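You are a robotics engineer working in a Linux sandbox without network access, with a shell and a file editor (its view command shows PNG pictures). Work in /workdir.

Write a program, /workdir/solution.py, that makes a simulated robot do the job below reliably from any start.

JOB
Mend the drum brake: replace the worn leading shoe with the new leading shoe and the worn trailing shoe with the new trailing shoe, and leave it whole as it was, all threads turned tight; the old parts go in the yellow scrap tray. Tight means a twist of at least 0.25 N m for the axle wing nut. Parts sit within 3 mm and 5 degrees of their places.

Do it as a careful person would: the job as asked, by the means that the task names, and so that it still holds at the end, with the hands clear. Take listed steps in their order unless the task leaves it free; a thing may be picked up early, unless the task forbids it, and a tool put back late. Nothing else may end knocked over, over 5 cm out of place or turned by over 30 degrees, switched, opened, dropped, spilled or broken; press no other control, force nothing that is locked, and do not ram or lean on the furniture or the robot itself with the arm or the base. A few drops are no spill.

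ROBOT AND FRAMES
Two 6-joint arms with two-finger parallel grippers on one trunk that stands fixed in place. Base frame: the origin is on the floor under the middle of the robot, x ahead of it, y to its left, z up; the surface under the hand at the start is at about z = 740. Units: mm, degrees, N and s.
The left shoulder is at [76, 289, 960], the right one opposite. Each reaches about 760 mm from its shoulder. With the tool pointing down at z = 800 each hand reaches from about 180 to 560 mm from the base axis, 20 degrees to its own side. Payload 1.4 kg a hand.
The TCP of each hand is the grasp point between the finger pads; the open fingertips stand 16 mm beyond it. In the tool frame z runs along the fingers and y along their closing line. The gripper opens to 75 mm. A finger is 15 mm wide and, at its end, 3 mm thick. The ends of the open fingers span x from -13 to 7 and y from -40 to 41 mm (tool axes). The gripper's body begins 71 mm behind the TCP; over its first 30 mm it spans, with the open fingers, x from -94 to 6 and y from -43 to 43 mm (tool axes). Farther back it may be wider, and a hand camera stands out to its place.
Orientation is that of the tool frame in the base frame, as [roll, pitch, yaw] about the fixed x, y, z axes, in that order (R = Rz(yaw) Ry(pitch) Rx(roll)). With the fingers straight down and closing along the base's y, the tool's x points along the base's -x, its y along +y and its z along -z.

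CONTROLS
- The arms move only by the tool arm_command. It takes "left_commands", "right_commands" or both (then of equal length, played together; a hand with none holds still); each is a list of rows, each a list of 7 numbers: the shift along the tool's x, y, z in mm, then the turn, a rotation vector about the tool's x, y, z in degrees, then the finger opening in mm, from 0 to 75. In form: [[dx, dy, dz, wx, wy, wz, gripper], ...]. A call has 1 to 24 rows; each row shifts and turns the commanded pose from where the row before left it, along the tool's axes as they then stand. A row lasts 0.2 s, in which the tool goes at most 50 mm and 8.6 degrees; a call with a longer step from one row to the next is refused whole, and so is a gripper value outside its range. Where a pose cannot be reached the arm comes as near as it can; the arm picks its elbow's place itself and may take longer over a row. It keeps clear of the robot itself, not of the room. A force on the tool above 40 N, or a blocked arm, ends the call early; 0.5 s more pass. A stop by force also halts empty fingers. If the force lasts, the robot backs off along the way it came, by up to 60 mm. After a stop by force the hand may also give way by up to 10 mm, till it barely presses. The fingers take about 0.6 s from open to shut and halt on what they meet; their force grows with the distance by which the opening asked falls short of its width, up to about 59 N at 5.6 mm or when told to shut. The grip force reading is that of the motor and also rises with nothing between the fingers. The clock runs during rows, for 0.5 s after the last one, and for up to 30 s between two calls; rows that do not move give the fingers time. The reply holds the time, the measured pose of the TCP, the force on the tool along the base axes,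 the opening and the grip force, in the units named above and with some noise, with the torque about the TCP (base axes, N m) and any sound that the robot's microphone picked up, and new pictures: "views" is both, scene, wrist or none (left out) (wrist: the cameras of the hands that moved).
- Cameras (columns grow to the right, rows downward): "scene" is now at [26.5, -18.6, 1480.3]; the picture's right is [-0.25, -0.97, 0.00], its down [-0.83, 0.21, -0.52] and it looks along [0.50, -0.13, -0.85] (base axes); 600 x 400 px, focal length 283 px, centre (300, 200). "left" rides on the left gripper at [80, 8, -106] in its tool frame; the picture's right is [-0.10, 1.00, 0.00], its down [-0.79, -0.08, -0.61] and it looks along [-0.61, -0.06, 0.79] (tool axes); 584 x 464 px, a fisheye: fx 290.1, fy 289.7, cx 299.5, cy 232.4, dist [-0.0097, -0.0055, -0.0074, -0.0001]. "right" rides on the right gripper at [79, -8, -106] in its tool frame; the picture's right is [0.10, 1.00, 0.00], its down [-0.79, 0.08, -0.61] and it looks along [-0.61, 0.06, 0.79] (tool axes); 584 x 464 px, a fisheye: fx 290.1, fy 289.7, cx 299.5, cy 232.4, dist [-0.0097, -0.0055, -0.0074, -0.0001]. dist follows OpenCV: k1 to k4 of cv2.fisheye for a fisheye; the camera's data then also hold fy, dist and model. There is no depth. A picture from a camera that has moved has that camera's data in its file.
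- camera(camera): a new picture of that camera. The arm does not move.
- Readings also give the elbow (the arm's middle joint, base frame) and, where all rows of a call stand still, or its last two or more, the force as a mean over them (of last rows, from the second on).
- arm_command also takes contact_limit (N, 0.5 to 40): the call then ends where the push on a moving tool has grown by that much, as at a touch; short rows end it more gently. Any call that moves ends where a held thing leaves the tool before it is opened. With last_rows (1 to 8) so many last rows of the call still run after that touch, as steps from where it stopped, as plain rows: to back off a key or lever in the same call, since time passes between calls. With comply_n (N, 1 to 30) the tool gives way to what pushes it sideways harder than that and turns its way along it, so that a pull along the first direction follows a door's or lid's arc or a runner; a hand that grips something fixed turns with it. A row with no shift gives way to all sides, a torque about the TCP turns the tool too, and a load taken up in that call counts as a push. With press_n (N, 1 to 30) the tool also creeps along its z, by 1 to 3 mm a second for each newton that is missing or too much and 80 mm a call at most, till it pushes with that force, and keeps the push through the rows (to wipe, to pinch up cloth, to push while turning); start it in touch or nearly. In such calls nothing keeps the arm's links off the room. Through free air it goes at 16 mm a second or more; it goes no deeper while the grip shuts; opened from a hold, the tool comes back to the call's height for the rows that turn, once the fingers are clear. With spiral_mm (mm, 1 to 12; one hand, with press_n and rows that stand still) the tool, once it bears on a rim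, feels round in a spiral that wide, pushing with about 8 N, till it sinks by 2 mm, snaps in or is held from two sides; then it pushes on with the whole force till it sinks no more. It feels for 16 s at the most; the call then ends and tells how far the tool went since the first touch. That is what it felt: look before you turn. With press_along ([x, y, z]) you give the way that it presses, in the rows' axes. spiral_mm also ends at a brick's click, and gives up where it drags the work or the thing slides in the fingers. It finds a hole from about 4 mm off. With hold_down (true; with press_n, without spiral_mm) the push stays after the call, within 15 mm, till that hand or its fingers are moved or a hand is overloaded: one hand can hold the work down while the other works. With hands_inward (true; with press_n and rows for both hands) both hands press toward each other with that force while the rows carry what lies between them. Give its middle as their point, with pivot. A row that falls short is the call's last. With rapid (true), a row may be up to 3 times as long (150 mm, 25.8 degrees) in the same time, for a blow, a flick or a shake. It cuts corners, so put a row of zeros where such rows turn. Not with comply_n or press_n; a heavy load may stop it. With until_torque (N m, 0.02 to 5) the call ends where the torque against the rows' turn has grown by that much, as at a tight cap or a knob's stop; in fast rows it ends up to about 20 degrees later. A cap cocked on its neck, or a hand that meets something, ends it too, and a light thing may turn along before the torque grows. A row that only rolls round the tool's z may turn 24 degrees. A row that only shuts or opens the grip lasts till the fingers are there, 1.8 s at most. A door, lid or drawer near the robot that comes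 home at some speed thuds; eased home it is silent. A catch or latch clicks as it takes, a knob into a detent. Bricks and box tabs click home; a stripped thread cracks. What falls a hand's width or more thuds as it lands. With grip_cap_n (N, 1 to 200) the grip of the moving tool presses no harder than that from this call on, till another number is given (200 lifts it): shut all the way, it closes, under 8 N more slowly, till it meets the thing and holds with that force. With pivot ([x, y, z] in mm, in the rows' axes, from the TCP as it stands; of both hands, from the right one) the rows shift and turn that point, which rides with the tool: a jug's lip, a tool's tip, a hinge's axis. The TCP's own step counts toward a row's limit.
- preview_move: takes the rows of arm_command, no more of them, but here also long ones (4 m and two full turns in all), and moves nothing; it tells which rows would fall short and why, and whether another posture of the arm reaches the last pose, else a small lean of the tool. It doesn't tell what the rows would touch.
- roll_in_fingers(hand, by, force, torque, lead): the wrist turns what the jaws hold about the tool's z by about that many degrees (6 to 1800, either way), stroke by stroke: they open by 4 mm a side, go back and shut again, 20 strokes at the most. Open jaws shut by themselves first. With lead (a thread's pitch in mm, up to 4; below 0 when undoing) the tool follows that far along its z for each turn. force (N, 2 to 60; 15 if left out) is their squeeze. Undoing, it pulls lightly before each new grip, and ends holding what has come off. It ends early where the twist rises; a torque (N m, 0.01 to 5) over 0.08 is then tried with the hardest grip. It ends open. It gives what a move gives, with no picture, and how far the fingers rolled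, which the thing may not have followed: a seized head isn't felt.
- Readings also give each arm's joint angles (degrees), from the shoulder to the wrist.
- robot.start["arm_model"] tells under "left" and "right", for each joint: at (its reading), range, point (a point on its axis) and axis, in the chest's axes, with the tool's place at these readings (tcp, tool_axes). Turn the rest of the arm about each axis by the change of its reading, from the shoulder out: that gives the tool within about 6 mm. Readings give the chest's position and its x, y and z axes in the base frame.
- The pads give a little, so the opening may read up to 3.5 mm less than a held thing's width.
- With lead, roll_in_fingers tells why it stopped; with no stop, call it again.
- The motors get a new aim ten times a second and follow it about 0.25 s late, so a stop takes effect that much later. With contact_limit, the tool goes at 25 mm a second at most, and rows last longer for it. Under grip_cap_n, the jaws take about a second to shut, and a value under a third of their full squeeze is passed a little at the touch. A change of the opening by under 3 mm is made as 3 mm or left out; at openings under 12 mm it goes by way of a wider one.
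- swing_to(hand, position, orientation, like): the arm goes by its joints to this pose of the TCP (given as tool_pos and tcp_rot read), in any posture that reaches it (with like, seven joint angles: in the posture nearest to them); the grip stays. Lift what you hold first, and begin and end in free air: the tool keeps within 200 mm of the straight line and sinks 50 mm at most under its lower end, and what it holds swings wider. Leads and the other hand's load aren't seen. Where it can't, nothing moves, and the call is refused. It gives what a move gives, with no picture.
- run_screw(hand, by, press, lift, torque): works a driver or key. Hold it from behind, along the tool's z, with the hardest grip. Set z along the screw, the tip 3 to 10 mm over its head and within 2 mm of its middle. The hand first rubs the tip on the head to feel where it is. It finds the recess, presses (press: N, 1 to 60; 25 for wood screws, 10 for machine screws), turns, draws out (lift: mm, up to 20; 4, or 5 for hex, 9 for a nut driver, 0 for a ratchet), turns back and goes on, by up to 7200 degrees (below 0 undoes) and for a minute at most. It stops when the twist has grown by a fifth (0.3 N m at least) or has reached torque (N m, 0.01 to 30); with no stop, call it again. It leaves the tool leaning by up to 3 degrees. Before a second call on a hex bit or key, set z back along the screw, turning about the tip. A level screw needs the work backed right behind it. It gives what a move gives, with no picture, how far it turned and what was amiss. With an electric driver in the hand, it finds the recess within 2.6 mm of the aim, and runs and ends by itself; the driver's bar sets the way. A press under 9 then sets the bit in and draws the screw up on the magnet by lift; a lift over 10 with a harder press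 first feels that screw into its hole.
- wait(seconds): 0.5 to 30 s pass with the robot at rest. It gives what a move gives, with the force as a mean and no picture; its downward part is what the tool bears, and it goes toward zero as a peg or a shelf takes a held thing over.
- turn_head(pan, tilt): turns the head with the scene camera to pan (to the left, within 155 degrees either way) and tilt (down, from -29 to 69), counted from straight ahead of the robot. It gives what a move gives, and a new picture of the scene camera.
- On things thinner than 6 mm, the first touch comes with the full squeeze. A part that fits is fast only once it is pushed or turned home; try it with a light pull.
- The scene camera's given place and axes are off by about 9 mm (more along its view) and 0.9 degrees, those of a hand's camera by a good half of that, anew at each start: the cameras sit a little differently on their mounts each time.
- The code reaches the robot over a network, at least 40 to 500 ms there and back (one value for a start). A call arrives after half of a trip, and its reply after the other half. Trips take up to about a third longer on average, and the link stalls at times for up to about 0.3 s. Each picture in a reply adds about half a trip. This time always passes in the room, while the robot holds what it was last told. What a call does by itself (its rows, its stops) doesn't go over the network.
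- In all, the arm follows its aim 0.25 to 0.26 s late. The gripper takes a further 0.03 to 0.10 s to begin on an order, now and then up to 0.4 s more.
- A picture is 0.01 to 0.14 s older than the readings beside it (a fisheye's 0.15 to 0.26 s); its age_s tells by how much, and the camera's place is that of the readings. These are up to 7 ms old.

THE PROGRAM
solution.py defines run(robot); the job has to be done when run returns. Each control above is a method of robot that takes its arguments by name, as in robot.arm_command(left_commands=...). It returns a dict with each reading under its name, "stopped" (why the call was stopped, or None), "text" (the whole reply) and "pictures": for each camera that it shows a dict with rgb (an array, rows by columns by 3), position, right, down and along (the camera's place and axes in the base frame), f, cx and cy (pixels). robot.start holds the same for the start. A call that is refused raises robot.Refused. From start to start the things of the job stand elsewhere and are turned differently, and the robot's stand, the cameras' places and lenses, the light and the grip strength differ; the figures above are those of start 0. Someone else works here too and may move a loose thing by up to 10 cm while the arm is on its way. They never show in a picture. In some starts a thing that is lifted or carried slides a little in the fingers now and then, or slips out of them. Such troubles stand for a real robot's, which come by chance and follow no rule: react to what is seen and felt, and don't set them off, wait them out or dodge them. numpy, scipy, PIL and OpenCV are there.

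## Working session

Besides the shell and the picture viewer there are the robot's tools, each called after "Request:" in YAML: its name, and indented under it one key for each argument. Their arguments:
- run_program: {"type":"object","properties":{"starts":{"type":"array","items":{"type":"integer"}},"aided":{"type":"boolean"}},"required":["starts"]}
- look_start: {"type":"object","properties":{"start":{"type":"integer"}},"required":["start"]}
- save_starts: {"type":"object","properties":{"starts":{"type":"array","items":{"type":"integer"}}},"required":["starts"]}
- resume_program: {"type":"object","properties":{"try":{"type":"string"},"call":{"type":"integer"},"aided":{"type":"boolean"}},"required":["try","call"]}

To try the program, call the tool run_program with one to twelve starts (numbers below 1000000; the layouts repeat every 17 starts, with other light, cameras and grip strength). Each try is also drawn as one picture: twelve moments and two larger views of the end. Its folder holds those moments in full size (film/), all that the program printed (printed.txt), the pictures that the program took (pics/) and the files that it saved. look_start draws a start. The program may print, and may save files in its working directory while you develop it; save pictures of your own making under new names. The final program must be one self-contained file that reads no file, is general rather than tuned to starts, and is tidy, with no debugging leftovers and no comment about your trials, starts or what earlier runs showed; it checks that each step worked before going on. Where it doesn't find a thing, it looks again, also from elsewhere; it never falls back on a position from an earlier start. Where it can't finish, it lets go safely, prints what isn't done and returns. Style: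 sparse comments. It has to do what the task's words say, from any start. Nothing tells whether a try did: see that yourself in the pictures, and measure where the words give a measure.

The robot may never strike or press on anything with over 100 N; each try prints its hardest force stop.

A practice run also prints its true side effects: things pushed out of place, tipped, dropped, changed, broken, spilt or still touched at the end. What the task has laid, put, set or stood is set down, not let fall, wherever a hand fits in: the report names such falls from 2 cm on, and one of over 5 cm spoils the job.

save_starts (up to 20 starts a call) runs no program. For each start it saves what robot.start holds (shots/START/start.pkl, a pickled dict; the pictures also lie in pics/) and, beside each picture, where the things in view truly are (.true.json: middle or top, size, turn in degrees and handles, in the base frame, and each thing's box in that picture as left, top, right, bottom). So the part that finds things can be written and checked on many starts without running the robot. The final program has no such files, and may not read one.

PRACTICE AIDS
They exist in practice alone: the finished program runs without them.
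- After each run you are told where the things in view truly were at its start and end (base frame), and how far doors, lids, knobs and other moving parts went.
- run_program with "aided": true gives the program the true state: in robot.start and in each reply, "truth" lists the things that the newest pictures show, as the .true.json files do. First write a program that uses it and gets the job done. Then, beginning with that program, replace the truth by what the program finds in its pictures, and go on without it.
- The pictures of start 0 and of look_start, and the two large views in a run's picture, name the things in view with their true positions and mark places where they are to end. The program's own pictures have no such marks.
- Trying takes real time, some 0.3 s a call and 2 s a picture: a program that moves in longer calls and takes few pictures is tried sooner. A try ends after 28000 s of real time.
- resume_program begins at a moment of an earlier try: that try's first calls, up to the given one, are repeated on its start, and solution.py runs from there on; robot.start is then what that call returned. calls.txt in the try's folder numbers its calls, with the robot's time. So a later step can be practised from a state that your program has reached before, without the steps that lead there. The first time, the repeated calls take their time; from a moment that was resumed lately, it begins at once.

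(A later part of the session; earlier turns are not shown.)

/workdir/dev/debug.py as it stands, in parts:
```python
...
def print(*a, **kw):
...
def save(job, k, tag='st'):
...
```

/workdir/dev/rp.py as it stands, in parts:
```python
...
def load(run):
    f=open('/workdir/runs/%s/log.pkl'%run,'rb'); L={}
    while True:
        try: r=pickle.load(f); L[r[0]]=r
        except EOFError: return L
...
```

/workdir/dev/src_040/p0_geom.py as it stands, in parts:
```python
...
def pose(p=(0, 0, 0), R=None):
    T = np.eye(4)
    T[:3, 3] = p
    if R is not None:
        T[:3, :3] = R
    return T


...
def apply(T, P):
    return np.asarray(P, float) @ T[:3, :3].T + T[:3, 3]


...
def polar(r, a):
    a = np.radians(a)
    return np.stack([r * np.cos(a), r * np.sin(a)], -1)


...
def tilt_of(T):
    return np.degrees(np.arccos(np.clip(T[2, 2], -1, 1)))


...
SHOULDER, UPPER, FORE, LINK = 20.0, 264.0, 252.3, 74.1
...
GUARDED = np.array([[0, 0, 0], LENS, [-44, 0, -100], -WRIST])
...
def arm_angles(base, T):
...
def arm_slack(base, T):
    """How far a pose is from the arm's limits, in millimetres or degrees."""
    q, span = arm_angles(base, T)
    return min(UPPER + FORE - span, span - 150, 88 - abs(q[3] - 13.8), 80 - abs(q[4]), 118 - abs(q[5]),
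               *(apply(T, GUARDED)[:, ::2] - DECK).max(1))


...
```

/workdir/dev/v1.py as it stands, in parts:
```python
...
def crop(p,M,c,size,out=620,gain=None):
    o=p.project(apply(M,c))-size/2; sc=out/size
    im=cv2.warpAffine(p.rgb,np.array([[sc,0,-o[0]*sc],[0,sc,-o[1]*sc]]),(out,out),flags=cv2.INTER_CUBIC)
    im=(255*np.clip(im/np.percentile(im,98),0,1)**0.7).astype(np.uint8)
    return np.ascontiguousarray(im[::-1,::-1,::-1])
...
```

```bash
cd /workdir && cat src/p1_shape.py src/p2_models.py src/p3_vision.py
```

```text
# ---------------------------------------------------------------- shapes

SKIP, ANY, LIGHT, DARK, BLUE, WARM, RED, DOT = range(8)


def along(P, step, *tags):
    P = np.asarray(P, float)
    s = np.r_[0, np.cumsum(norm(np.diff(P, axis=0)))]
    n = max(2, int(s[-1] / step))
    at = (np.arange(n) + 0.5) * s[-1] / n
    i = np.searchsorted(s, at) - 1
    T = (P[i + 1] - P[i]) / (s[i + 1] - s[i])[:, None]
    return np.c_[P[i] + T * (at - s[i])[:, None], T, np.tile(tags, (n, 1))]


class Shape:
    """Edges to look for and convex solids that may hide them.

    Outlines run anticlockwise; the kind of an edge tells how its inside differs from its outside.
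    """

    two_faced = False  # whether it looks from below as it does from above

    def __init__(self, *parts):
        self.edges, self.tubes, self.solids = [], [], []
        for part in parts:
            self.edges += part.edges
            self.tubes += part.tubes
            self.solids += part.solids

    def moved(self, T):
        """A copy that is shifted, and turned about z or mirrored."""
        copy, R = Shape(), T[:3, :3]
        copy.edges, copy.tubes = ([np.c_[apply(T, E[:, :3]), E[:, 3:6] @ R.T * np.linalg.det(R), E[:, 6:]] for E in part]
                                  for part in (self.edges, self.tubes))
        for planes, circle in self.solids:
            normals = planes[:, :3] @ R.T
            copy.solids.append((np.c_[normals, planes[:, 3] + normals @ T[:3, 3]],
                                None if circle is None else np.r_[apply(T, [*circle[:2], 0])[:2], circle[2]]))
        return copy

    def curve(self, P, front, back=None, step=2.5):
        self.edges.append(along(P, step, front, front if back is None else back))

    def tube(self, P, r, kind, step=2.0):
        self.tubes.append(along(P, step, r, kind))

    def line(self, a, b, front, back=None, cut=1.0, step=2.5):
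        a, b = np.asarray(a, float), np.asarray(b, float)
        d = (b - a) / norm(b - a) * cut
        self.curve([a + d, b - d], front, back, step)

    def arc(self, c, r, z, front, back=None, span=(0, 360), step=2.5):
        self.curve(np.c_[c + polar(r, np.linspace(*span, 121)), np.full(121, z)], front, back, step)

    def outline(self, corners, z, front, back=None, cut=1.0, step=2.5):
        for a, b in zip(corners, np.roll(corners, -1, 0)):
            self.line([*a, z], [*b, z], front, back, cut, step)

    def dots(self, P):
        for t in ([1, 0, 0], [0, 1, 0]):
            self.edges.append(np.c_[P, np.tile([*t, DOT, DOT], (len(P), 1))])

    def cylinder(self, c, r, z0, z1, side=SKIP):
        self.solids.append((np.array([[0, 0, 1, z1], [0, 0, -1, -z0]], float), np.r_[c, r]))
        if side:
            self.tube([[*c, z0 + 1], [*c, z1 - 1]], r, side)

    def block(self, P):
        planes = np.unique(np.round(ConvexHull(P).equations, 4), axis=0)
        self.solids.append((planes * [1, 1, 1, -1], None))

    def prism(self, corners, z0, z1):
        self.block([[*c, z] for c in corners for z in (z0, z1)])

    def band(self, r0, r1, span, z0, z1, pieces):
        cuts = np.linspace(*span, pieces + 1)
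        for a, b in zip(cuts, cuts[1:]):
            inner = r0 / np.cos(np.radians(b - a) / 2)
            self.prism([polar(inner, a), polar(inner, b), *polar(r1, np.linspace(a, b, 3))], z0, z1)

    def seen_from(self, eye):
        if self.two_faced and eye[2] < 0:
            P, T, kind = self.seen_from(eye * [1, 1, -1])
            return P * [1, 1, -1], T * [-1, -1, 1], kind
        E = np.vstack([np.zeros((0, 8))] + self.edges)
        facing = (np.cross(E[:, 3:6], [0, 0, 1]) * (eye - E[:, :3])).sum(1) > 0
        out = [np.c_[E[:, :6], np.where(facing, E[:, 6], E[:, 7])]]
        for tube in self.tubes:
            P, T, r = tube[:, :3], tube[:, 3:6], tube[:, 6:7]
            aside = np.cross(T, eye - P)
            sine = np.minimum(r / norm(aside)[:, None], 1)
            aside /= norm(aside)[:, None]
            for s in (1, -1):
                rim = P + r * (s * aside * np.sqrt(1 - sine ** 2) + np.cross(aside, T) * sine)
                out.append(np.c_[rim, s * T, tube[:, 7]])
        E = np.vstack(out)
        E = E[(E[:, 6] != SKIP) & ~self.hides(E[:, :3], eye, -0.4)]
        return E[:, :3], E[:, 3:6], E[:, 6].astype(int)

    def hides(self, P, eye, grow):
        d = eye - P
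        hidden = np.zeros(len(P), bool)
        for planes, circle in self.solids:
            rate = d @ planes[:, :3].T + 1e-9
            t = (planes[:, 3] + grow - P @ planes[:, :3].T) / rate
            lo, hi = np.where(rate < 0, t, 0).max(1), np.where(rate > 0, t, 1).min(1)
            if circle is not None:
                o = P[:, :2] - circle[:2]
                a, b = (d[:, :2] ** 2).sum(1) + 1e-9, (o * d[:, :2]).sum(1)
                root = np.sqrt(np.maximum(b * b - a * ((o * o).sum(1) - (circle[2] + grow) ** 2), 0))
                lo, hi = np.maximum(lo, (-b - root) / a), np.minimum(hi, (-b + root) / a)
            hidden |= hi > np.maximum(lo, 0)
        return hidden

    def distance(self, P):
        """Roughly how near the points come to the solids; below zero inside."""
        least = np.inf
        for planes, circle in self.solids:
            gap = (P @ planes[:, :3].T - planes[:, 3]).max(1)
            if circle is not None:
                gap = np.maximum(gap, norm(P[:, :2] - circle[:2]) - circle[2])
            least = min(least, gap.min())
        return least

    @cached_property
    def points(self):
        return np.vstack(self.edges or self.tubes)[:, :3]

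    def middle(self, T):
        return apply(T, (self.points.min(0) + self.points.max(0)) / 2)

    def bottom(self, T):
        return apply(T, self.points)[:, 2].min()


def rectangle(x0, x1, y0, y1):
    return np.array([[x0, y0], [x1, y0], [x1, y1], [x0, y1]], float)


def finger_shape(width):
    shape = Shape()
    for s in (1, -1):
        def at(x, y, z):
            return [x, s * (width / 2 + y), z]
        rim = [at(-47.4, 0, -44.4), at(-7.5, 0, 15.4), at(6.1, 0, 16), at(6.1, 2.65, 16),
               at(6, 7.5, -10.8), at(6.5, 21.1, -44.4)]
        for a, b in zip(rim, rim[1:]):
            length = norm(np.subtract(a, b))
            shape.line(*((b, a) if s > 0 else (a, b)), DARK, cut=max(0.8, 0.12 * length), step=min(2, length / 9))
        shape.block(rim[1:5] + [at(-7.5, 2.65, 15.4), at(6, 0, -10.8), at(-25, 0, -10.8), at(-25, 6, -10.8)])
        shape.block([at(6, 0, -10.8), at(6, 7.5, -10.8), at(-25, 0, -10.8), at(-25, 6, -10.8)]
                    + [at(x, y, -71) for x in (7, -66) for y in (0, 33)])
    shape.prism(rectangle(-94, 7, -60, 60), -130, -62)
    return shape


@lru_cache
def hand_points(width):
    """Points on the fingers, and a little outside the gripper's body and its camera."""
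    rungs = [(z, *(np.interp(z, (-44, -11, 16), ends) for ends in ((-49, -26, -7.5), (23, 8, 2.7))))
             for z in (16, 13, 10, 6, 1, -5, -12, -20, -28, -36, -44, -54)]
    fingers = [[x, s * (width / 2 + y), z] for z, far, thick in rungs
               for x, y, s in product(np.linspace(far, 6, 4), (0, thick), (1, -1))]
    body = [*product(np.linspace(-101, 12, 11), np.linspace(-50, 50, 10), [-64]),
            *product((-101, -60, -25, 12), (-50, -16, 16, 50), (-85, -105, -150, -195))]
    return np.vstack([fingers, body, LENS + list(product((-20, 20), (-28, 0, 28), (-20, 20)))])


def body_height(T):
    P = hand_points(0)
    return apply(T, P[P[:, 2] < -60])[:, 2].min()


# The brake's frame lies on the table under the axle, with the label toward -x.
DRUM_Z, SHOE_Z, SPRING_Z, NUT_Z, AXLE_TOP = 37.0, 45.0, 49.6, 97.0, 116.0
PITCH, THREAD = 1.5, 9.0
EYE, HOLE = np.array([36.0, 9.45]), np.array([-15.3, 30.8])
LOOP = np.array([[21.3, 0], [19.8, 8], [15.9, 14.8], [7, 20.5], [0, 21.8], [-8, 24.5], HOLE])


def base_shape():
    shape = Shape()
    shape.outline(rectangle(-75, 75, -80, 80), 12.2, SKIP, BLUE, cut=9, step=4)
    shape.outline(rectangle(-75, 75, -80, 80), 3, BLUE, SKIP, cut=9, step=4)
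    shape.outline(rectangle(-72.9, -59, -42.7, 42.7), 12.4, WARM)
    shape.prism(rectangle(-75, 75, -80, 80), 3, 12.2)
    shape.arc((0, 0), 60.1, 30.8, WARM, SKIP, step=4)
    shape.cylinder((0, 0), 60, 31, 35)
    shape.cylinder((0, 0), 5, 95, AXLE_TOP)
    return shape


def plate_shape():
    shape = base_shape()
    shape.arc((0, 0), 60.1, 35.8, ANY, LIGHT, step=4)
    shape.cylinder((0, 0), 5, 50, 95, ANY)
    return shape


def shoe_shape(side, new):
    """A shoe about the axle, eye toward +x, on the left for side 1."""
    shape, dark = Shape(), ANY if new else DARK
    shape.arc((0, 0), 43.9, 8.8, ANY, span=(22, 161))
    shape.arc((0, 0), 43.9, 2.4, SKIP, ANY, span=(32, 158))
    shape.arc((0, 0), 26.7, 2.4, ANY, span=(32, 152))
    shape.arc((0, 0), 26.7, -2.4, SKIP, ANY, span=(32, 152))
    shape.arc((0, 0), 48, 8.8, BLUE if new else ANY, span=(34, 148))
    for span in ((21, 33), (149, 163)):
        shape.arc((0, 0), 48, 8.8, ANY, dark, span=span)
        shape.arc((0, 0), 48, -8.8, dark, SKIP, span=span)
    shape.arc((0, 0), 51.8, 7.9, ANY, span=(35, 147))
    shape.arc((0, 0), 51.8, -7.9, dark, SKIP, span=(35, 147))
    for r, a in ((51.8, 34), (51.8, 148), (48, 20), (48, 164), (48, 148)):
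        shape.line([*polar(r, a), -8], [*polar(r, a), 8], ANY)
    shape.arc(EYE, 8.5, 8.6, ANY, step=2)
    shape.arc(EYE, 4.05, 8.6, ANY, step=1.5)
    shape.cylinder(EYE, 8.5, -8.6, 8.6, ANY)
    shape.arc(HOLE, 2.05, 2.4, DARK, step=1.2)
    pad = rectangle(-42.9, -29, 4.2, 11.8)
    shape.outline(pad, 8.7, ANY, step=2)
    shape.prism(pad, -8.7, 8.7)
    for corner in pad[:2]:
        shape.line([*corner, -8.7], [*corner, 8.7], ANY)
    shape.band(43.9, 48, (20, 164), -8.8, 8.8, 10)
    shape.band(47, 51.8, (34, 148), -7.9, 7.9, 8)
    shape.band(26.7, 45, (20, 164), -2.4, 2.4, 6)
    shape = shape.moved(np.diag([1, side, 1, 1]))
    shape.two_faced = True
    return shape


def spring_shape():
    shape = Shape()
    loop = np.vstack([LOOP[:0:-1] * [1, -1], LOOP])
    shape.tube(np.c_[loop, np.zeros(len(loop))], 1.7, RED)
    for end in loop[[0, -1]]:
        shape.tube([[*end, -8.5], [*end, -1]], 1.6, RED, 1)
    return shape


def drum_shape():
    shape = Shape()
    shape.arc((0, 0), 64, 24.2, SKIP, LIGHT)
    shape.arc((0, 0), 27, 56.4, LIGHT, SKIP)
    shape.arc((0, 0), 57, 0, SKIP, step=10)
    shape.cylinder((0, 0), 57, 0, 23)
    shape.cylinder((0, 0), 64, 21, 23.8)
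    shape.cylinder((0, 0), 19, 28, 50, ANY)
    shape.cylinder((0, 0), 27, 50.5, 56.4)
    for r, z in ((60.7, 23.8), (23.4, 56.5)):
        shape.dots(np.c_[polar(r, np.arange(10, 360, 20)), np.full(18, z)])
    return shape


def nut_shape():
    shape = Shape()
    shape.cylinder((0, 0), 9.6, 0, 13.8, ANY)
    shape.arc((0, 0), 9.6, 13.8, ANY, step=2)
    shape.arc((0, 0), 9.6, 0, SKIP, ANY, step=2)
    shape.arc((0, 0), 5, 13.8, DARK, step=1.5)
    shape.arc((0, 0), 5, 0, ANY, step=1.5)
    wing = np.array([[9.5, 1.6], [14.3, 4.3], [23.2, 14.1], [24, 21.6], [19.7, 24.3], [13.2, 21.1], [9.3, 15.6]])
    for s in (1, -1):
        shape.block([[s * r, y, z] for r, z in wing for y in (-2.2, 2.2)])
        for y in (-2.2, 2.2):
            for a, b in zip(wing, wing[1:]):
                shape.line([s * a[0], y, a[1]], [s * b[0], y, b[1]], ANY, cut=0.6, step=1.5)
        for r, z in wing[2:5]:
            shape.line([s * r, -2.2, z], [s * r, 2.2, z], ANY, cut=0.6, step=1.3)
    return shape


def box_shape(x, y, height):
    shape, corners = Shape(), rectangle(-x, x, -y, y)
    shape.outline(corners, height, SKIP, WARM, cut=12, step=5)
    shape.outline(corners, 1, WARM, SKIP, cut=12, step=5)
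    return shape


def tray_shape():
    shape = box_shape(77.5, 97.5, 35)
    shape.prism(rectangle(-66, 66, -86, 86), -9, 4)
    for s in (1, -1):
        shape.prism(s * rectangle(65.5, 77.5, -97.5, 97.5), 0, 35)
        shape.prism(s * rectangle(-77.5, 77.5, 85.5, 97.5), 0, 35)
    return shape


def board_shape():
    shape = box_shape(150, 150, 9)
    shape.prism(rectangle(-150, 150, -150, 150), 0, 9)
    shape.prism(rectangle(-82, -42, 48, 106), 0, 19)
    shape.cylinder((66, -76), 4, 0, 19)
    return shape


# ---------------------------------------------------------------- pictures

SURE = 0.6  # the part of its edges that must be found before a thing counts as seen
SLIDE = 70  # pixels by which a guess can be off


class Picture:
    def __init__(self, data, plain=False):
        """A plain picture shows no print or pattern on strongly coloured things."""
        self.data, self.rgb = data, data['rgb']
        u, _, vt = np.linalg.svd(np.array([data['right'], data['down'], data['along']], float).T)
        self.place = pose(data['position'], u @ vt)
        self.f = np.array([data['f'], data.get('fy', data['f'])])
        self.centre = np.array([data['cx'], data['cy']])
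        self.dist = np.r_[np.asarray(data['dist'])[::-1], 1] if 'dist' in data else None
        soft = cv2.GaussianBlur(self.rgb.astype(np.float32), (0, 0), 0.7)
        log = 100 * np.log(soft + 25)
        colour = cv2.GaussianBlur(log[..., :1] - log[..., :0:-1], (0, 0), 0.6) * [0.8, 1.2]
        grey = soft.mean(2)
        self.channels = np.dstack([100 * np.sqrt(grey / np.percentile(grey, 75) + 0.1) * 1.6, colour]).astype(np.float32)
        light, warm = self.channels[..., 0], self.channels[..., 1]
        if plain:
            neutral = np.median(warm)
            np.clip(warm, neutral - 35, neutral + 35, out=warm)
            light += (np.median(light) - light) * np.clip((abs(warm - neutral) - 23) / 12, 0, 1)
        self.spots = cv2.GaussianBlur(light, (0, 0), 2.6) - cv2.GaussianBlur(light, (0, 0), 0.9)
        self.slopes = [cv2.GaussianBlur(cv2.Sobel(self.channels, cv2.CV_32F, *o) / 8, (0, 0), 1) for o in ((1, 0), (0, 1))]
        self.maps = {}

    def evidence(self, kind, sector):
        """How much each pixel looks like an edge of a kind and a direction, with a margin to slide into."""
        if (kind, sector) not in self.maps:
            c, s = polar(1, sector * 22.5).astype(np.float32)
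            dx, dy = self.slopes
            g = self.spots if kind == DOT else contrast(c * dx + s * dy, kind) - abs(contrast(c * dy - s * dx, kind))
            g = cv2.dilate(np.clip(g, 0, 4).astype(np.float32), np.ones((3, 3)))
            self.maps[kind, sector] = np.pad(np.round(60 * cv2.GaussianBlur(g, (0, 0), 1)).astype(np.uint8), SLIDE)
        return self.maps[kind, sector]

    def project(self, Q):
        r = norm(Q[..., :2]) + 1e-9
        angle = np.arctan2(r, Q[..., 2])
        out = np.tan(np.minimum(angle, 1.5)) if self.dist is None else angle * np.polyval(self.dist, angle ** 2)
        return Q[..., :2] * (out / r)[..., None] * self.f + self.centre

    def ray(self, uv):
        m = (uv - self.centre) / self.f
        r = norm(m) + 1e-9
        angle = np.arctan(r)
        for _ in range(0 if self.dist is None else 10):
            angle = r / np.polyval(self.dist, angle ** 2)
        return np.concatenate([m * (np.sin(angle) / r)[..., None], np.cos(angle)[..., None]], -1)

    def shows(self, uv, margin=4):
        inside = ((uv > margin) & (uv < np.array(self.rgb.shape[1::-1]) - 1 - margin)).all(-1)
        return inside if self.dist is None else inside & (norm(uv - self.centre) < 295)

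    def edges(self, shape, M, others=()):
        """The shape's edge points in view, with their pixels and inward normals; M is its pose in the camera."""
        P, T, kind = shape.seen_from(inv(M)[:3, 3])
        Q = apply(M, P)
        uv = self.project(Q)
        ok = self.shows(uv)
        for other, N in others:
            ok &= ~other.hides(apply(inv(N), Q), inv(N)[:3, 3], 1.0)
        t = self.project(apply(M, P + 0.1 * T)) - uv
        n = t[:, ::-1] * [1, -1] / (norm(t)[:, None] + 1e-12)
        return P[ok], kind[ok], uv[ok], n[ok]

    def sample(self, image, uv):
        uv = uv.astype(np.float32)
        return cv2.remap(image, uv[..., 0], uv[..., 1], cv2.INTER_LINEAR, borderMode=cv2.BORDER_REPLICATE)

    def match(self, kind, uv, n, reach):
        """For each point the distance along its normal to the best edge of its kind, and that edge's strength."""
        t = np.arange(-reach - 1, reach + 1.1, 0.5)
        line = uv[:, None] + n[:, None] * t[:, None]
        across = n[:, None, ::-1] * [1, -1]
        profile = sum(self.sample(self.channels, line + k * across) for k in (-1, 0, 1)) / 3
        g = contrast(profile[:, 2:] - profile[:, :-2], kind[:, None])
        t = t[2:-2]
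        peak = (g[:, 1:-1] >= g[:, :-2]) & (g[:, 1:-1] > g[:, 2:]) & (g[:, 1:-1] > 0)
        k = (peak * np.sqrt(abs(g[:, 1:-1])) * np.exp(-(t / reach) ** 2)).argmax(1)
        i = np.arange(len(k))
        offset = t[k] + 0.5 * vertex(g[i, k], g[i, k + 1], g[i, k + 2])
        strength = g[i, k + 1] * peak[i, k]
        dot = np.flatnonzero(kind == DOT)
        if len(dot):
            t = np.arange(-np.ceil(reach) - 1, reach + 1.1)
            grid = np.stack(np.meshgrid(t, t), -1).reshape(-1, 2)
            g = self.sample(self.spots, np.round(uv[dot])[:, None] + grid)
            k = np.where(abs(grid).max(1) < t[-1], g, -99).argmax(1)
            i = np.arange(len(k))
            fine = np.stack([vertex(g[i, k - s], g[i, k], g[i, k + s]) for s in (1, len(t))], 1)
            offset[dot] = ((np.round(uv[dot]) + grid[k] + fine - uv[dot]) * n[dot]).sum(1)
            strength[dot] = g[i, k] * (abs(fine).max(1) <= 0.5)
        return offset, strength


def vertex(a, b, c):
    return np.clip(0.5 * (a - c) / np.minimum(a - 2 * b + c, -1e-6), -1, 1)


def apart(uv):
    """Leaves one of the points that fall on the same place in a picture."""
    return np.unique(np.round(uv / 2) @ [1, 1000], return_index=True)[1]


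def contrast(step, kind):
    light, warm, red = np.moveaxis(step, -1, 0)
    return np.select([kind == k for k in (ANY, LIGHT, DARK, BLUE, WARM, RED)],
                     [np.hypot(light, warm), light, -light, -warm, warm, red], 0)


class Fit:
    """A shape's pose in the camera, refined from a start and weighed against a prior.

    Support is the part of its edges that is found, merit the same for the direction in which least is found,
    and share the part that is in view.
    """

    def __init__(self, pics, shape, start, prior, spread, others=(), reaches=(6, 4, 3, 2, 2)):
        M, weight = start, np.linalg.inv(spread)
        self.pose, self.info, self.support, self.merit, self.share = M, np.zeros((6, 6)), 0.0, 0.0, 0.0
        for reach in reaches:
            P, kind, uv, n = pics[0].edges(shape, M, others)
            if len(P) < 20:
                return
            offset, strength = np.hstack([pic.match(kind, uv, n, reach) for pic in pics])
            P, uv, n = (np.tile(a, (len(pics), 1)) for a in (P, uv, n))
            trust = np.clip((strength - 1) / 5, 0, 1)

            def miss(N):
                return ((pics[0].project(apply(N, P)) - uv) * n).sum(1) - offset

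            for _ in range(3):
                r = miss(M)
                J = np.array([miss(nudged(M, 0.01 * e)) - r for e in np.eye(6)]).T / 0.01
                w = trust / (1 + (r / (0.3 * reach)) ** 2) ** 2
                self.info = J.T @ (J * w[:, None])
                M = nudged(M, -np.linalg.solve(self.info + weight, J.T @ (w * r) + weight @ between(prior, M)))
        self.pose, self.share = M, len(P) / len(shape.seen_from(inv(M)[:3, 3])[0])
        found, i = (strength > 1.8) & (abs(miss(M)) < 0.9), apart(uv)
        facing = (n[i] @ polar(1, np.arange(0, 180, 30)).T) ** 4
        self.support, self.merit = found.mean(), (found[i] @ facing / (facing.sum(0) + 1)).min()


def scan(pic, shape, starts, radius, others=(), keep=3, least=20):
    """The best of the given poses, each slid across the picture by up to radius pixels."""
    found, radius = [], int(radius)
    for M in starts:
        P, kind, uv, n = pic.edges(shape, M, others)
        if len(P) < least:
            continue
        score = np.zeros((radius + 1, radius + 1), np.float32)
        picked = np.unique(np.linspace(0, len(P) - 1, 250).astype(int))
        sector = np.round(np.arctan2(n[:, 1], n[:, 0]) * 8 / np.pi).astype(int) % 16 * (kind < DOT)
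        for i in picked[apart(uv[picked])]:
            x, y = np.round(uv[i]).astype(int) + SLIDE - radius
            score += pic.evidence(kind[i], sector[i])[y:y + 2 * radius + 1:2, x:x + 2 * radius + 1:2]
        y, x = np.unravel_index(score.argmax(), score.shape)
        a, b = pic.ray(uv.mean(0)), pic.ray(uv.mean(0) + [2 * x - radius, 2 * y - radius])
        found.append((score[y, x] / max(len(picked), 40), pose(R=rot(*np.degrees(np.cross(a, b)))) @ M))
    return [M for _, M in sorted(found, key=lambda f: -f[0])[:keep]]


def variants(M, turns=(0,), depths=(1,)):
    return [pose(M[:3, 3] * d, M[:3, :3] @ rot(z=a)) for a in turns for d in depths]


def best_fit(pic, shape, prior, spread, others, radius, tries):
    starts = [prior] + scan(pic, shape, tries, radius, others)
    return max((Fit([pic], shape, M, prior, spread, others) for M in starts), key=lambda f: f.support)


def propped_fit(pic, shape, fit, others):
    """A better fit, if there is one, for a thing that leans on something."""
    best, spread = fit, np.diag([400, 400, 400, 225, 225, 225])
    for _ in range(2 * (fit.support < 0.85)):
        middle = shape.middle(best.pose)
        tries = [shifted(turned(best.pose, rot(*a), middle), middle * d)
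                 for a in product((-12, 0, 12), repeat=3) for d in (-0.08, -0.04, 0, 0.04)]
        best = max(best, best_fit(pic, shape, best.pose, spread, others, 8, tries), key=lambda f: f.support)
    return best if best.support > fit.support + 0.07 else fit


def search(pic, camera, thing, areas, turns, rests, others=(), loose=False, guesses=(), likes=()):
    """Where a thing may lie, the likeliest first, but not where one of its likes does.

    Each area is a point on a level surface and a reach from it.
    """
    eye, origin, shape = inv(camera), camera[:3, 3], thing.shape
    pic, spread = Picture(pic.data, loose and not thing.tan), np.diag([100, 100, 100, 25, 25, 64])

    def lying(p, yaw=0):
        return eye @ pose(p, rot(z=yaw))

    def polish(M, rest=np.eye(4)):
        tries = [N @ rest for N in variants(M, range(-15, 16, 3), (0.97, 1, 1.03))]
        return best_fit(pic, shape, M @ rest, spread, others, 8, tries)

    def doubt(fit):
        T = camera @ fit.pose
        askew = min(7, *(tilt_of(T @ inv(rest)) for rest in thing.rests)) if shape.bottom(T) < TABLE + 22 else 7
        return 0.03 * askew * loose - fit.support - fit.merit

    def possible(fit):
        T = camera @ fit.pose
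        own = all(norm(d) > 24 or d[2] > 12 for d in (shape.middle(T) - like.middle for like in likes))
        return own and fit.share > (0.8 if loose else 0.5) and TABLE - shape.bottom(T) < 0.13 * (origin[2] - TABLE)

    def distinct(fits):
        fits = sorted(filter(possible, fits), key=doubt)
        rays = [unit(shape.middle(fit.pose)) for fit in fits]
        return [fit for i, fit in enumerate(fits) if all(norm(rays[i] - ray) > 0.07 for ray in rays[:i])][:5]

    fits = [polish(eye @ T) for T in guesses]
    for (centre, reach), rest in product(areas, rests):
        step = 55 * norm(origin - centre) / pic.f[0]
        axis = np.linspace(-reach, reach, 2 * int(np.ceil(2 * reach / step)) + 1)[1::2]
        places = [p for p in centre + list(product(axis, axis, [0])) if pic.shows(pic.project(apply(eye, p)))]
        full = max(len(shape.seen_from(inv(lying(centre, a) @ rest)[:3, 3])[0]) for a in turns)
        hints = []
        for M in scan(pic, shape, [lying(p, a) @ rest for p in places for a in turns], 40, others, 60, 0.4 * full):
            T = camera @ M @ inv(rest)
            p = origin + (T[:3, 3] - origin) * (centre[2] - origin[2]) / (T[2, 3] - origin[2])
            if len(hints) < 8 and all(norm(p - q) > 15 or abs(wrap(yaw_of(T) - a)) > 25 for q, a in hints):
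                hints.append((p, yaw_of(T)))
                fits.append(polish(lying(*hints[-1]), rest))
    fits = distinct(fits)
    if thing.twin is not None:
        fits += [polish(fit.pose @ thing.twin) for fit in fits]
    if loose:
        fits += [propped_fit(pic, shape, fit, others) for fit in fits if fit.support > 0.3]
    note('fits', [(round(float(f.support), 2), round(float(f.merit), 2), shape.middle(camera @ f.pose).round(), round(tilt_of(camera @ f.pose))) for f in distinct(fits)])
    return [camera @ fit.pose for fit in distinct(fits) if fit.support > SURE and fit.merit > 0.5 * loose]
```

```bash
cd /workdir && cat dev/debug.py | head -120; ls runs/044_start326 | head -20; ls runs/044_start326/pics | sed -n 1,200p | tr '\n' ' '
```

```text
# ================================================================ development hooks
import pickle, time, os, traceback
np.set_printoptions(precision=1, suppress=True, linewidth=200)
_n = [0]
_last = {}
CALLS = [0]
ROBOT = [None]
import builtins
QUIET = [False]


def print(*a, **kw):
    line = ' '.join(map(str, a))
    if QUIET[0]:
        with open('notes.txt', 'a') as f:
            f.write(line + '\n')
    if not QUIET[0] or any(w in line for w in ('FAILED', 'Stopped', 'Both shoes', 'Traceback')):
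        builtins.print(line, **kw)


def note(*args):
    if isinstance(args[0], Fit):
        return _last.update(fit=args[0])
    print('   ', *[round(float(a), 2) if isinstance(a, float) else between(np.eye(4), a) if getattr(a, "shape", 0) == (4, 4) else a for a in args], '@%d' % CALLS[0])


def overlay(pic, shape, M, others=(), tag=''):
    P, kind, uv, n = pic.edges(shape, M, others)
    lo, hi = (uv.min(0), uv.max(0)) if len(P) else (np.zeros(2), np.array([584, 464]))
    size = max(120, (hi - lo).max() + 50)
    sc = 560 / size
    o = (lo + hi) / 2 - size / 2
    im = cv2.warpAffine(pic.rgb, np.array([[sc, 0, -o[0] * sc], [0, sc, -o[1] * sc]]), (560, 560), flags=cv2.INTER_CUBIC)
    im = np.clip(im * (200 / max(np.percentile(im, 97), 60)), 0, 255).astype(np.uint8)
    if len(P):
        off, st = pic.match(kind, uv, n, 2)
        for p, g in zip(uv, (st > 1.8) & (abs(off) < 0.9)):
            cv2.circle(im, tuple(np.round((p - o) * sc * 16).astype(int)), 15, (0, 255, 0) if g else (255, 0, 0), -1, cv2.LINE_AA, 4)
    im = np.ascontiguousarray(im[::-1, ::-1, ::-1])
    cv2.putText(im, tag, (4, 30), 0, 0.45, (0, 255, 255), 1)
    return im


_best = best_fit


def best_fit(pic, shape, prior, spread, others=(), *a, **kw):
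    fit = _best(pic, shape, prior, spread, others, *a, **kw)
    _last.update(fit=fit, pic=pic, shape=shape, prior=prior, spread=spread, others=others)
    return fit


def _report(kind, hand, name, T=None):
    fit = _last['fit']
    _n[0] += 1
    tag = '%d %s %s %s sup %.2f sh %.2f d %s' % (_n[0], hand.side[0], kind, name, fit.support, fit.share, between(_last['prior'], fit.pose))
    print('  ', tag, *(() if T is None else ('at', T[:3, 3] - [0, 0, TABLE], rotvec(T[:3, :3]))), '@%d' % CALLS[0])
    cv2.imwrite('ov%03d.jpg' % _n[0], overlay(_last['pic'], _last['shape'], fit.pose, _last['others'], tag))


def _wrap(cls, name, after):
    f = getattr(cls, name)

    def g(*a, **kw):
        r = f(*a, **kw)
        after(r, *a)
        return r
    setattr(cls, name, g)


_wrap(Hand, 'locate', lambda r, h, thing, *a: _report('see' if r else 'MISS', h, thing.name, thing.pose))
_wrap(Hand, 'inspect', lambda r, h, *a: _report('held' if r else 'NOTHELD', h, h.held.name, h.pose @ h.in_hand))
_wrap(Job, 'measure', lambda r, job, h, part, *a: _report('meas', h, part.name))
_wrap(Hand, 'calibrate', lambda r, h, *a: note('cal', h.side, r, h.mount[:3, 3]))
_wrap(Job, 'choose', lambda r, *a: note('lean', round(180 - tilt_of(r))))
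_wrap(Job, 'lift', lambda r, job, h, *a: note('width', h.width))
_search = search


def search(pic, camera, thing, *a, **kw):
    t = time.time()
    T = _search(pic, camera, thing, *a, **kw)
    note('search', thing.name, T[0] if T else 'NONE', '%.0fs' % (time.time() - t))
    return T


class Spy:
    def __init__(self, robot):
        self._r = robot
        self.truth = {t['name']: t for t in robot.start.get('truth', [])}
        self.start, self.t = robot.start, 0

    def __getattr__(self, name):
        f = getattr(self._r, name)
        if name == 'Refused':
            return f

        def call(**kw):
            rep = f(**kw)
            CALLS[0] += 1
            self.t = rep.get('t', self.t)
            pickle.dump((CALLS[0], name, kw, {k: v for k, v in rep.items() if k != 'pictures'}), open('log.pkl', 'ab'))
            self.truth.update({t['name']: t for t in rep.get('truth', [])})
            self.last = rep
            extra = {k: v for k, v in rep.items() if v is not None and not k.startswith(('left_', 'right_', 'chest', 'head', 'stopped in')) and k not in ('text', 't', 'truth', 'pictures', 'taken', 'stops so far') and 'joints allow' not in k}
            if extra:
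                print('  !! call', CALLS[0], name, extra)
            return rep
        return call


def tr(*names):
    for k, t in ROBOT[0].truth.items():
        if any(n in k for n in names) and 'centre' in t:
            print('    truth', t['name'], t['centre'], 'yaw', t['yaw'], 'tilt', t['tilt'], t['foot_top_z'])


def objects(job):
calls.txt
film
film.png
log.pkl
mi05_336.pkl
mi05_364.pkl
mi05_388.pkl
mi05_399.pkl
mi05_418.pkl
mi05_438.pkl
mi05_441.pkl
mi05_474.pkl
mi05_507.pkl
mi05_549.pkl
mi05_578.pkl
notes.txt
ov001.jpg
ov002.jpg
ov003.jpg
ov004.jpg
384_left.json 384_left.png 388_left.json 388_left.png 393_left.json 393_left.png 396_left.json 396_left.png 402_left.json 402_left.png 405_left.json 405_left.png 408_left.json 408_left.png 413_left.json 413_left.png 415_left.json 415_left.png 419_left.json 419_left.png 424_left.json 424_left.png 428_left.json 428_left.png 438_left.json 438_left.png 440_left.json 440_left.png 445_left.json 445_left.png 452_left.json 452_left.png 457_left.json 457_left.png 462_left.json 462_left.png 465_left.json 465_left.png 470_left.json 470_left.png 472_left.json 472_left.png 476_left.json 476_left.png 481_left.json 481_left.png 485_left.json 485_left.png 491_left.json 491_left.png 493_left.json 493_left.png 496_left.json 496_left.png 500_left.json 500_left.png 505_left.json 505_left.png 508_left.json 508_left.png 515_left.json 515_left.png 518_left.json 518_left.png 529_left.json 529_left.png 531_left.json 531_left.png 536_left.json 536_left.png 542_left.json 542_left.png 546_left.json 546_left.png 551_left.json 551_left.png 555_left.json 555_left.png 563_left.json 563_left.png 565_left.json 565_left.png 570_left.json 570_left.png 578_left.json 578_left.png 583_left.json 583_left.png 586_left.json 586_left.png 591_left.json 591_left.png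 596_left.json 596_left.png 606_left.json 606_left.png 608_left.json 608_left.png 614_left.json 614_left.png 620_left.json 620_left.png 623_left.json 623_left.png 627_left.json 627_left.png 630_left.json 630_left.png 636_left.json 636_left.png 638_left.json 638_left.png 642_left.json 642_left.png 648_left.json 648_left.png 652_left.json 652_left.png 657_left.json 657_left.png 661_left.json 661_left.png 667_left.json 667_left.png 670_left.json 670_left.png 677_left.json 677_left.png 686_left.json 686_left.png 695_left.json 695_left.png 702_left.json 702_left.png 
```

```bash
cd /workdir && cat > /tmp/c.py <<'E'
import pickle, numpy as np
exec(open('src/p0_geom.py').read())
f=open('runs/044_start326/log.pkl','rb')
base=np.array([60,300,960.])
while True:
    try: n,name,kw,rep=pickle.load(f)
    except EOFError: break
    if 480<=n<=488 and 'left_tool_pos' in rep:
        T=pose(rep['left_tool_pos'],Rotation.from_euler('xyz',rep['left_tcp_rot'],degrees=True).as_matrix())
        print(n,name,rep['left_tool_pos'],round(180-tilt_of(T)),round(arm_slack(base,T),1),apply(T,GUARDED).round().tolist(),rep['left_elbow'],arm_angles(base,T)[0].round())
E
python3 /tmp/c.py; tail -3 runs/044_start326/calls.txt; ls runs/044_start326/film
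```

```text
480 wait [307.5, 152.3, 805.4] 76 7.3 [[308.0, 152.0, 805.0], [251.0, 272.0, 812.0], [367.0, 238.0, 839.0], [379.0, 301.0, 855.0]] [285.6, 301.0, 1124.8] [  0.  51.  96.  71.  73. -53.]
482 arm_command [305.2, 149.4, 787.9] 81 0.8 [[305.0, 149.0, 788.0], [235.0, 262.0, 785.0], [354.0, 243.0, 816.0], [358.0, 309.0, 826.0]] [289.1, 306.8, 1122.0] [  2.  52. 103.  53.  79. -44.]
483 arm_command [304.8, 149.4, 787.9] 81 0.5 [[305.0, 149.0, 788.0], [234.0, 261.0, 785.0], [353.0, 244.0, 815.0], [357.0, 309.0, 825.0]] [288.9, 307.0, 1121.1] [  2.  52. 104.  52.  80. -43.]
484 arm_command [305.2, 149.2, 787.1] 81 0.5 [[305.0, 149.0, 787.0], [234.0, 261.0, 785.0], [353.0, 244.0, 814.0], [357.0, 309.0, 825.0]] [289.0, 306.9, 1121.9] [  2.  52. 104.  51.  80. -42.]
485 arm_command [312.8, 191.3, 796.2] 80 5.7 [[313.0, 191.0, 796.0], [241.0, 303.0, 793.0], [360.0, 286.0, 825.0], [363.0, 351.0, 836.0]] [297.9, 340.1, 1102.8] [ 10.  57.  94.  80.  74. -67.]
486 wait [312.8, 191.3, 796.2] 80 5.7 [[313.0, 191.0, 796.0], [241.0, 303.0, 793.0], [360.0, 286.0, 825.0], [363.0, 351.0, 836.0]] [297.9, 340.1, 1102.8] [ 10.  57.  94.  80.  74. -67.]
488 arm_command [483.7, -41.1, 899.2] 22 6.8 [[484.0, -41.0, 899.0], [399.0, 34.0, 968.0], [494.0, -36.0, 1008.0], [478.0, -16.0, 1069.0]] [259.0, 149.0, 1090.1] [-37.  60.  19.  80.   5.   1.]
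640 1378.3 s arm_command
641 1379.4 s wait
642 1379.5 s camera
00_0s.png
01_44s.png
02_99s.png
03_148s.png
04_207s.png
05_290s.png
06_449s.png
07_674s.png
08_834s.png
09_997s.png
10_1237s.png
11_1380s.png
```

View /workdir/runs/044_start326/film/09_997s.png

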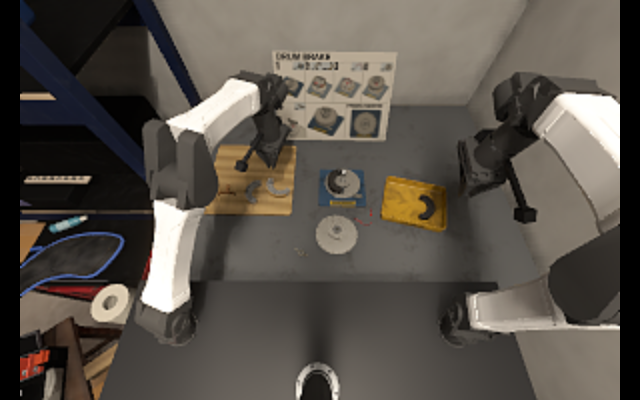

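```bash
cd /workdir && grep -l "leant on" runs/*/notes.txt runs/*/printed.txt 2>/dev/null | head -30; grep -h "leant on" runs/*/notes.txt | cut -c1-120 | head -40; ls runs | tr '\n' ' '
```

```text
runs/044_start326/notes.txt
runs/021_start11/printed.txt
runs/030_start217/printed.txt
  !! call 485 arm_command {'the left forearm leant on something, up to 6 N': ''}
  !! call 486 wait {'the left forearm leant on something, up to 4 N': ''}
002_start1 003_start1 004_start5 005_start1 006_start1 007_start5 008_start8 009_start8 010_start8 011_start8 012_start5 012_start8 013_start8 014_start5 014_start8 015_start8 016_start8 017_start8 018_start8 019_start8 020_start8 021_start0 021_start11 021_start13 021_start16 021_start2 021_start25 021_start3 021_start42 021_start5 021_start59 021_start7 021_start8 022_start3 022_start8 023_start8 024_start8 025_start8 026_start1 026_start4 027_start102 027_start104 027_start105 027_start107 027_start109 027_start111 028_start109 029_start1 030_start206 030_start209 030_start210 030_start211 030_start212 030_start214 030_start215 030_start216 030_start217 030_start218 030_start219 030_start220 031_start300 031_start301 031_start302 031_start303 031_start304 031_start305 031_start306 031_start307 032_start310 032_start311 032_start312 032_start313 032_start314 032_start315 033_start311 033_start313 033_start315 033_start316 033_start317 033_start318 034_start400 034_start401 034_start402 034_start403 034_start404 034_start405 034_start406 034_start407 034_start408 034_start409 034_start410 034_start411 035_start311 035_start313 035_start315 035_start316 035_start317 035_start318 035_start319 035_start320 035_start321 035_start322 037_start311 037_start313 037_start315 037_start316 037_start317 037_start320 038_start500 038_start501 038_start502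 038_start503 038_start504 038_start505 038_start506 038_start507 038_start508 038_start509 038_start510 038_start511 039_start501 039_start507 040_start317 040_start323 040_start324 040_start325 040_start326 040_start327 040_start328 040_start329 041_start325 042_start325 043_start328 044_start326 
```

```bash
cd /workdir && cat > /tmp/c.py <<'E'
import pickle, numpy as np, glob, sys
exec(open('src/p0_geom.py').read())
for d in sorted(glob.glob('runs/03[4-9]*/log.pkl')+glob.glob('runs/040*/log.pkl')):
    f=open(d,'rb'); out={'left':[], 'right':[]}
    while True:
        try: n,name,kw,rep=pickle.load(f)
        except EOFError: break
        for s,sg in (('left',1),('right',-1)):
            if s+'_tool_pos' in rep:
                base=np.array([60,300*sg,960.])
                T=pose(rep[s+'_tool_pos'],Rotation.from_euler('xyz',rep[s+'_tcp_rot'],degrees=True).as_matrix())
                q=arm_angles(base,T)[0]
                sl=np.cumsum(q[1:3]); o,u=np.array([UPPER,FORE])@polar(1,sl)[:,::-1]
                e=base+[*polar(20+o,q[0]),u]
                out[s].append([sg*e[1],e[0],e[2],sg*q[0],n])
    print(d.split('/')[1], *[ (s, np.array(out[s])[np.array(out[s])[:,0].argmax()].round().astype(int).tolist()) for s in out])
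E
python3 /tmp/c.py
```

```text
034_start400 ('left', [334, 308, 1252, 8, 732]) ('right', [346, 559, 1089, 5, 256])
034_start401 ('left', [350, 460, 1039, 7, 342]) ('right', [334, 322, 1251, 7, 2])
034_start402 ('left', [399, 444, 1043, 14, 382]) ('right', [333, 322, 1254, 7, 2])
034_start403 ('left', [361, 458, 1140, 9, 335]) ('right', [336, 316, 1259, 8, 132])
034_start404 ('left', [336, 318, 1256, 8, 260]) ('right', [343, 343, 1252, 9, 480])
034_start405 ('left', [333, 322, 1254, 7, 4]) ('right', [336, 314, 1260, 8, 111])
034_start406 ('left', [337, 327, 1251, 8, 53]) ('right', [364, 462, 1040, 9, 269])
034_start407 ('left', [362, 467, 1038, 9, 358]) ('right', [336, 319, 1258, 8, 65])
034_start408 ('left', [334, 321, 1254, 7, 4]) ('right', [377, 428, 1087, 12, 256])
034_start409 ('left', [380, 473, 1151, 11, 354]) ('right', [346, 486, 1168, 6, 251])
034_start410 ('left', [370, 442, 1042, 10, 366]) ('right', [336, 322, 1254, 8, 104])
034_start411 ('left', [340, 327, 1254, 8, 108]) ('right', [372, 377, 1090, 13, 252])
035_start311 ('left', [349, 496, 1111, 6, 28]) ('right', [334, 322, 1253, 7, 2])
035_start313 ('left', [342, 334, 1251, 9, 31]) ('right', [333, 322, 1255, 7, 2])
035_start315 ('left', [336, 318, 1258, 8, 457]) ('right', [345, 557, 1088, 5, 260])
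035_start316 ('left', [348, 456, 1138, 7, 351]) ('right', [334, 324, 1252, 7, 2])
035_start317 ('left', [382, 490, 1113, 11, 29]) ('right', [334, 323, 1255, 7, 2])
035_start318 ('left', [359, 463, 1044, 8, 377]) ('right', [341, 325, 1259, 9, 185])
035_start319 ('left', [333, 324, 1254, 7, 1]) ('right', [343, 334, 1252, 9, 310])
035_start320 ('left', [335, 317, 1257, 8, 269]) ('right', [331, 324, 1254, 7, 3])
035_start321 ('left', [335, 322, 1254, 8, 340]) ('right', [367, 458, 1170, 10, 294])
035_start322 ('left', [359, 468, 1035, 8, 411]) ('right', [334, 323, 1252, 7, 2])
037_start311 ('left', [438, 314, 1105, 29, 807]) ('right', [333, 322, 1254, 7, 2])
037_start313 ('left', [342, 334, 1250, 9, 202]) ('right', [379, 467, 1164, 11, 314])
037_start315 ('left', [503, 395, 949, 31, 745]) ('right', [348, 558, 1085, 5, 267])
037_start316 ('left', [389, 330, 998, 18, 672]) ('right', [335, 324, 1253, 7, 2])
037_start317 ('left', [396, 443, 1043, 14, 406]) ('right', [334, 323, 1255, 7, 2])
037_start320 ('left', [367, 313, 960, 15, 699]) ('right', [332, 323, 1255, 7, 2])
039_start501 ('left', [377, 425, 1136, 12, 20]) ('right', [334, 315, 1256, 8, 228])
039_start507 ('left', [334, 315, 1254, 8, 312]) ('right', [333, 323, 1253, 7, 2])
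040_start317 ('left', [398, 445, 1042, 14, 488]) ('right', [335, 323, 1254, 7, 2])
040_start323 ('left', [333, 322, 1254, 7, 1]) ('right', [381, 428, 1089, 12, 272])
040_start324 ('left', [335, 322, 1252, 8, 3]) ('right', [345, 485, 1165, 6, 375])
040_start325 ('left', [505, 471, 957, 26, 813]) ('right', [334, 322, 1256, 7, 10])
040_start326 ('left', [337, 327, 1255, 8, 192]) ('right', [376, 376, 1015, 14, 283])
040_start327 ('left', [340, 320, 1254, 9, 109]) ('right', [355, 499, 1014, 7, 255])
040_start328 ('left', [353, 466, 1203, 7, 14]) ('right', [333, 323, 1257, 7, 162])
040_start329 ('left', [344, 441, 1041, 7, 442]) ('right', [335, 320, 1254, 8, 24])
```

```bash
cd /workdir && python3 -c "
from PIL import Image
import glob
a=Image.open('runs/044_start326/film/00_0s.png').convert('RGB'); b=Image.open('runs/044_start326/film/10_1237s.png').convert('RGB')
o=Image.new('RGB',(1280,800)); o.paste(a.crop((0,0,320,400)).resize((640,800),Image.BICUBIC),(0,0)); o.paste(b.crop((0,0,320,400)).resize((640,800),Image.BICUBIC),(640,0)); o.save('/tmp/o.png')"; grep -h "leant on" runs/021_start11/printed.txt runs/030_start217/printed.txt | cut -c1-200
```

```text
  call 2 arm_command {'stopped': 'stopped in row 14 (right hand): the arm was blocked (forearm on something outside); the commanded pose is now the measured one', 'the right forearm leant on something
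  !! call 245 arm_command {'left hand out of reach, approached as far as the arm can': 'row 2 (row 2: the arm would meet the other arm; short by 6.0 mm and 0.0 degrees)', 'the left forearm leant on so
```

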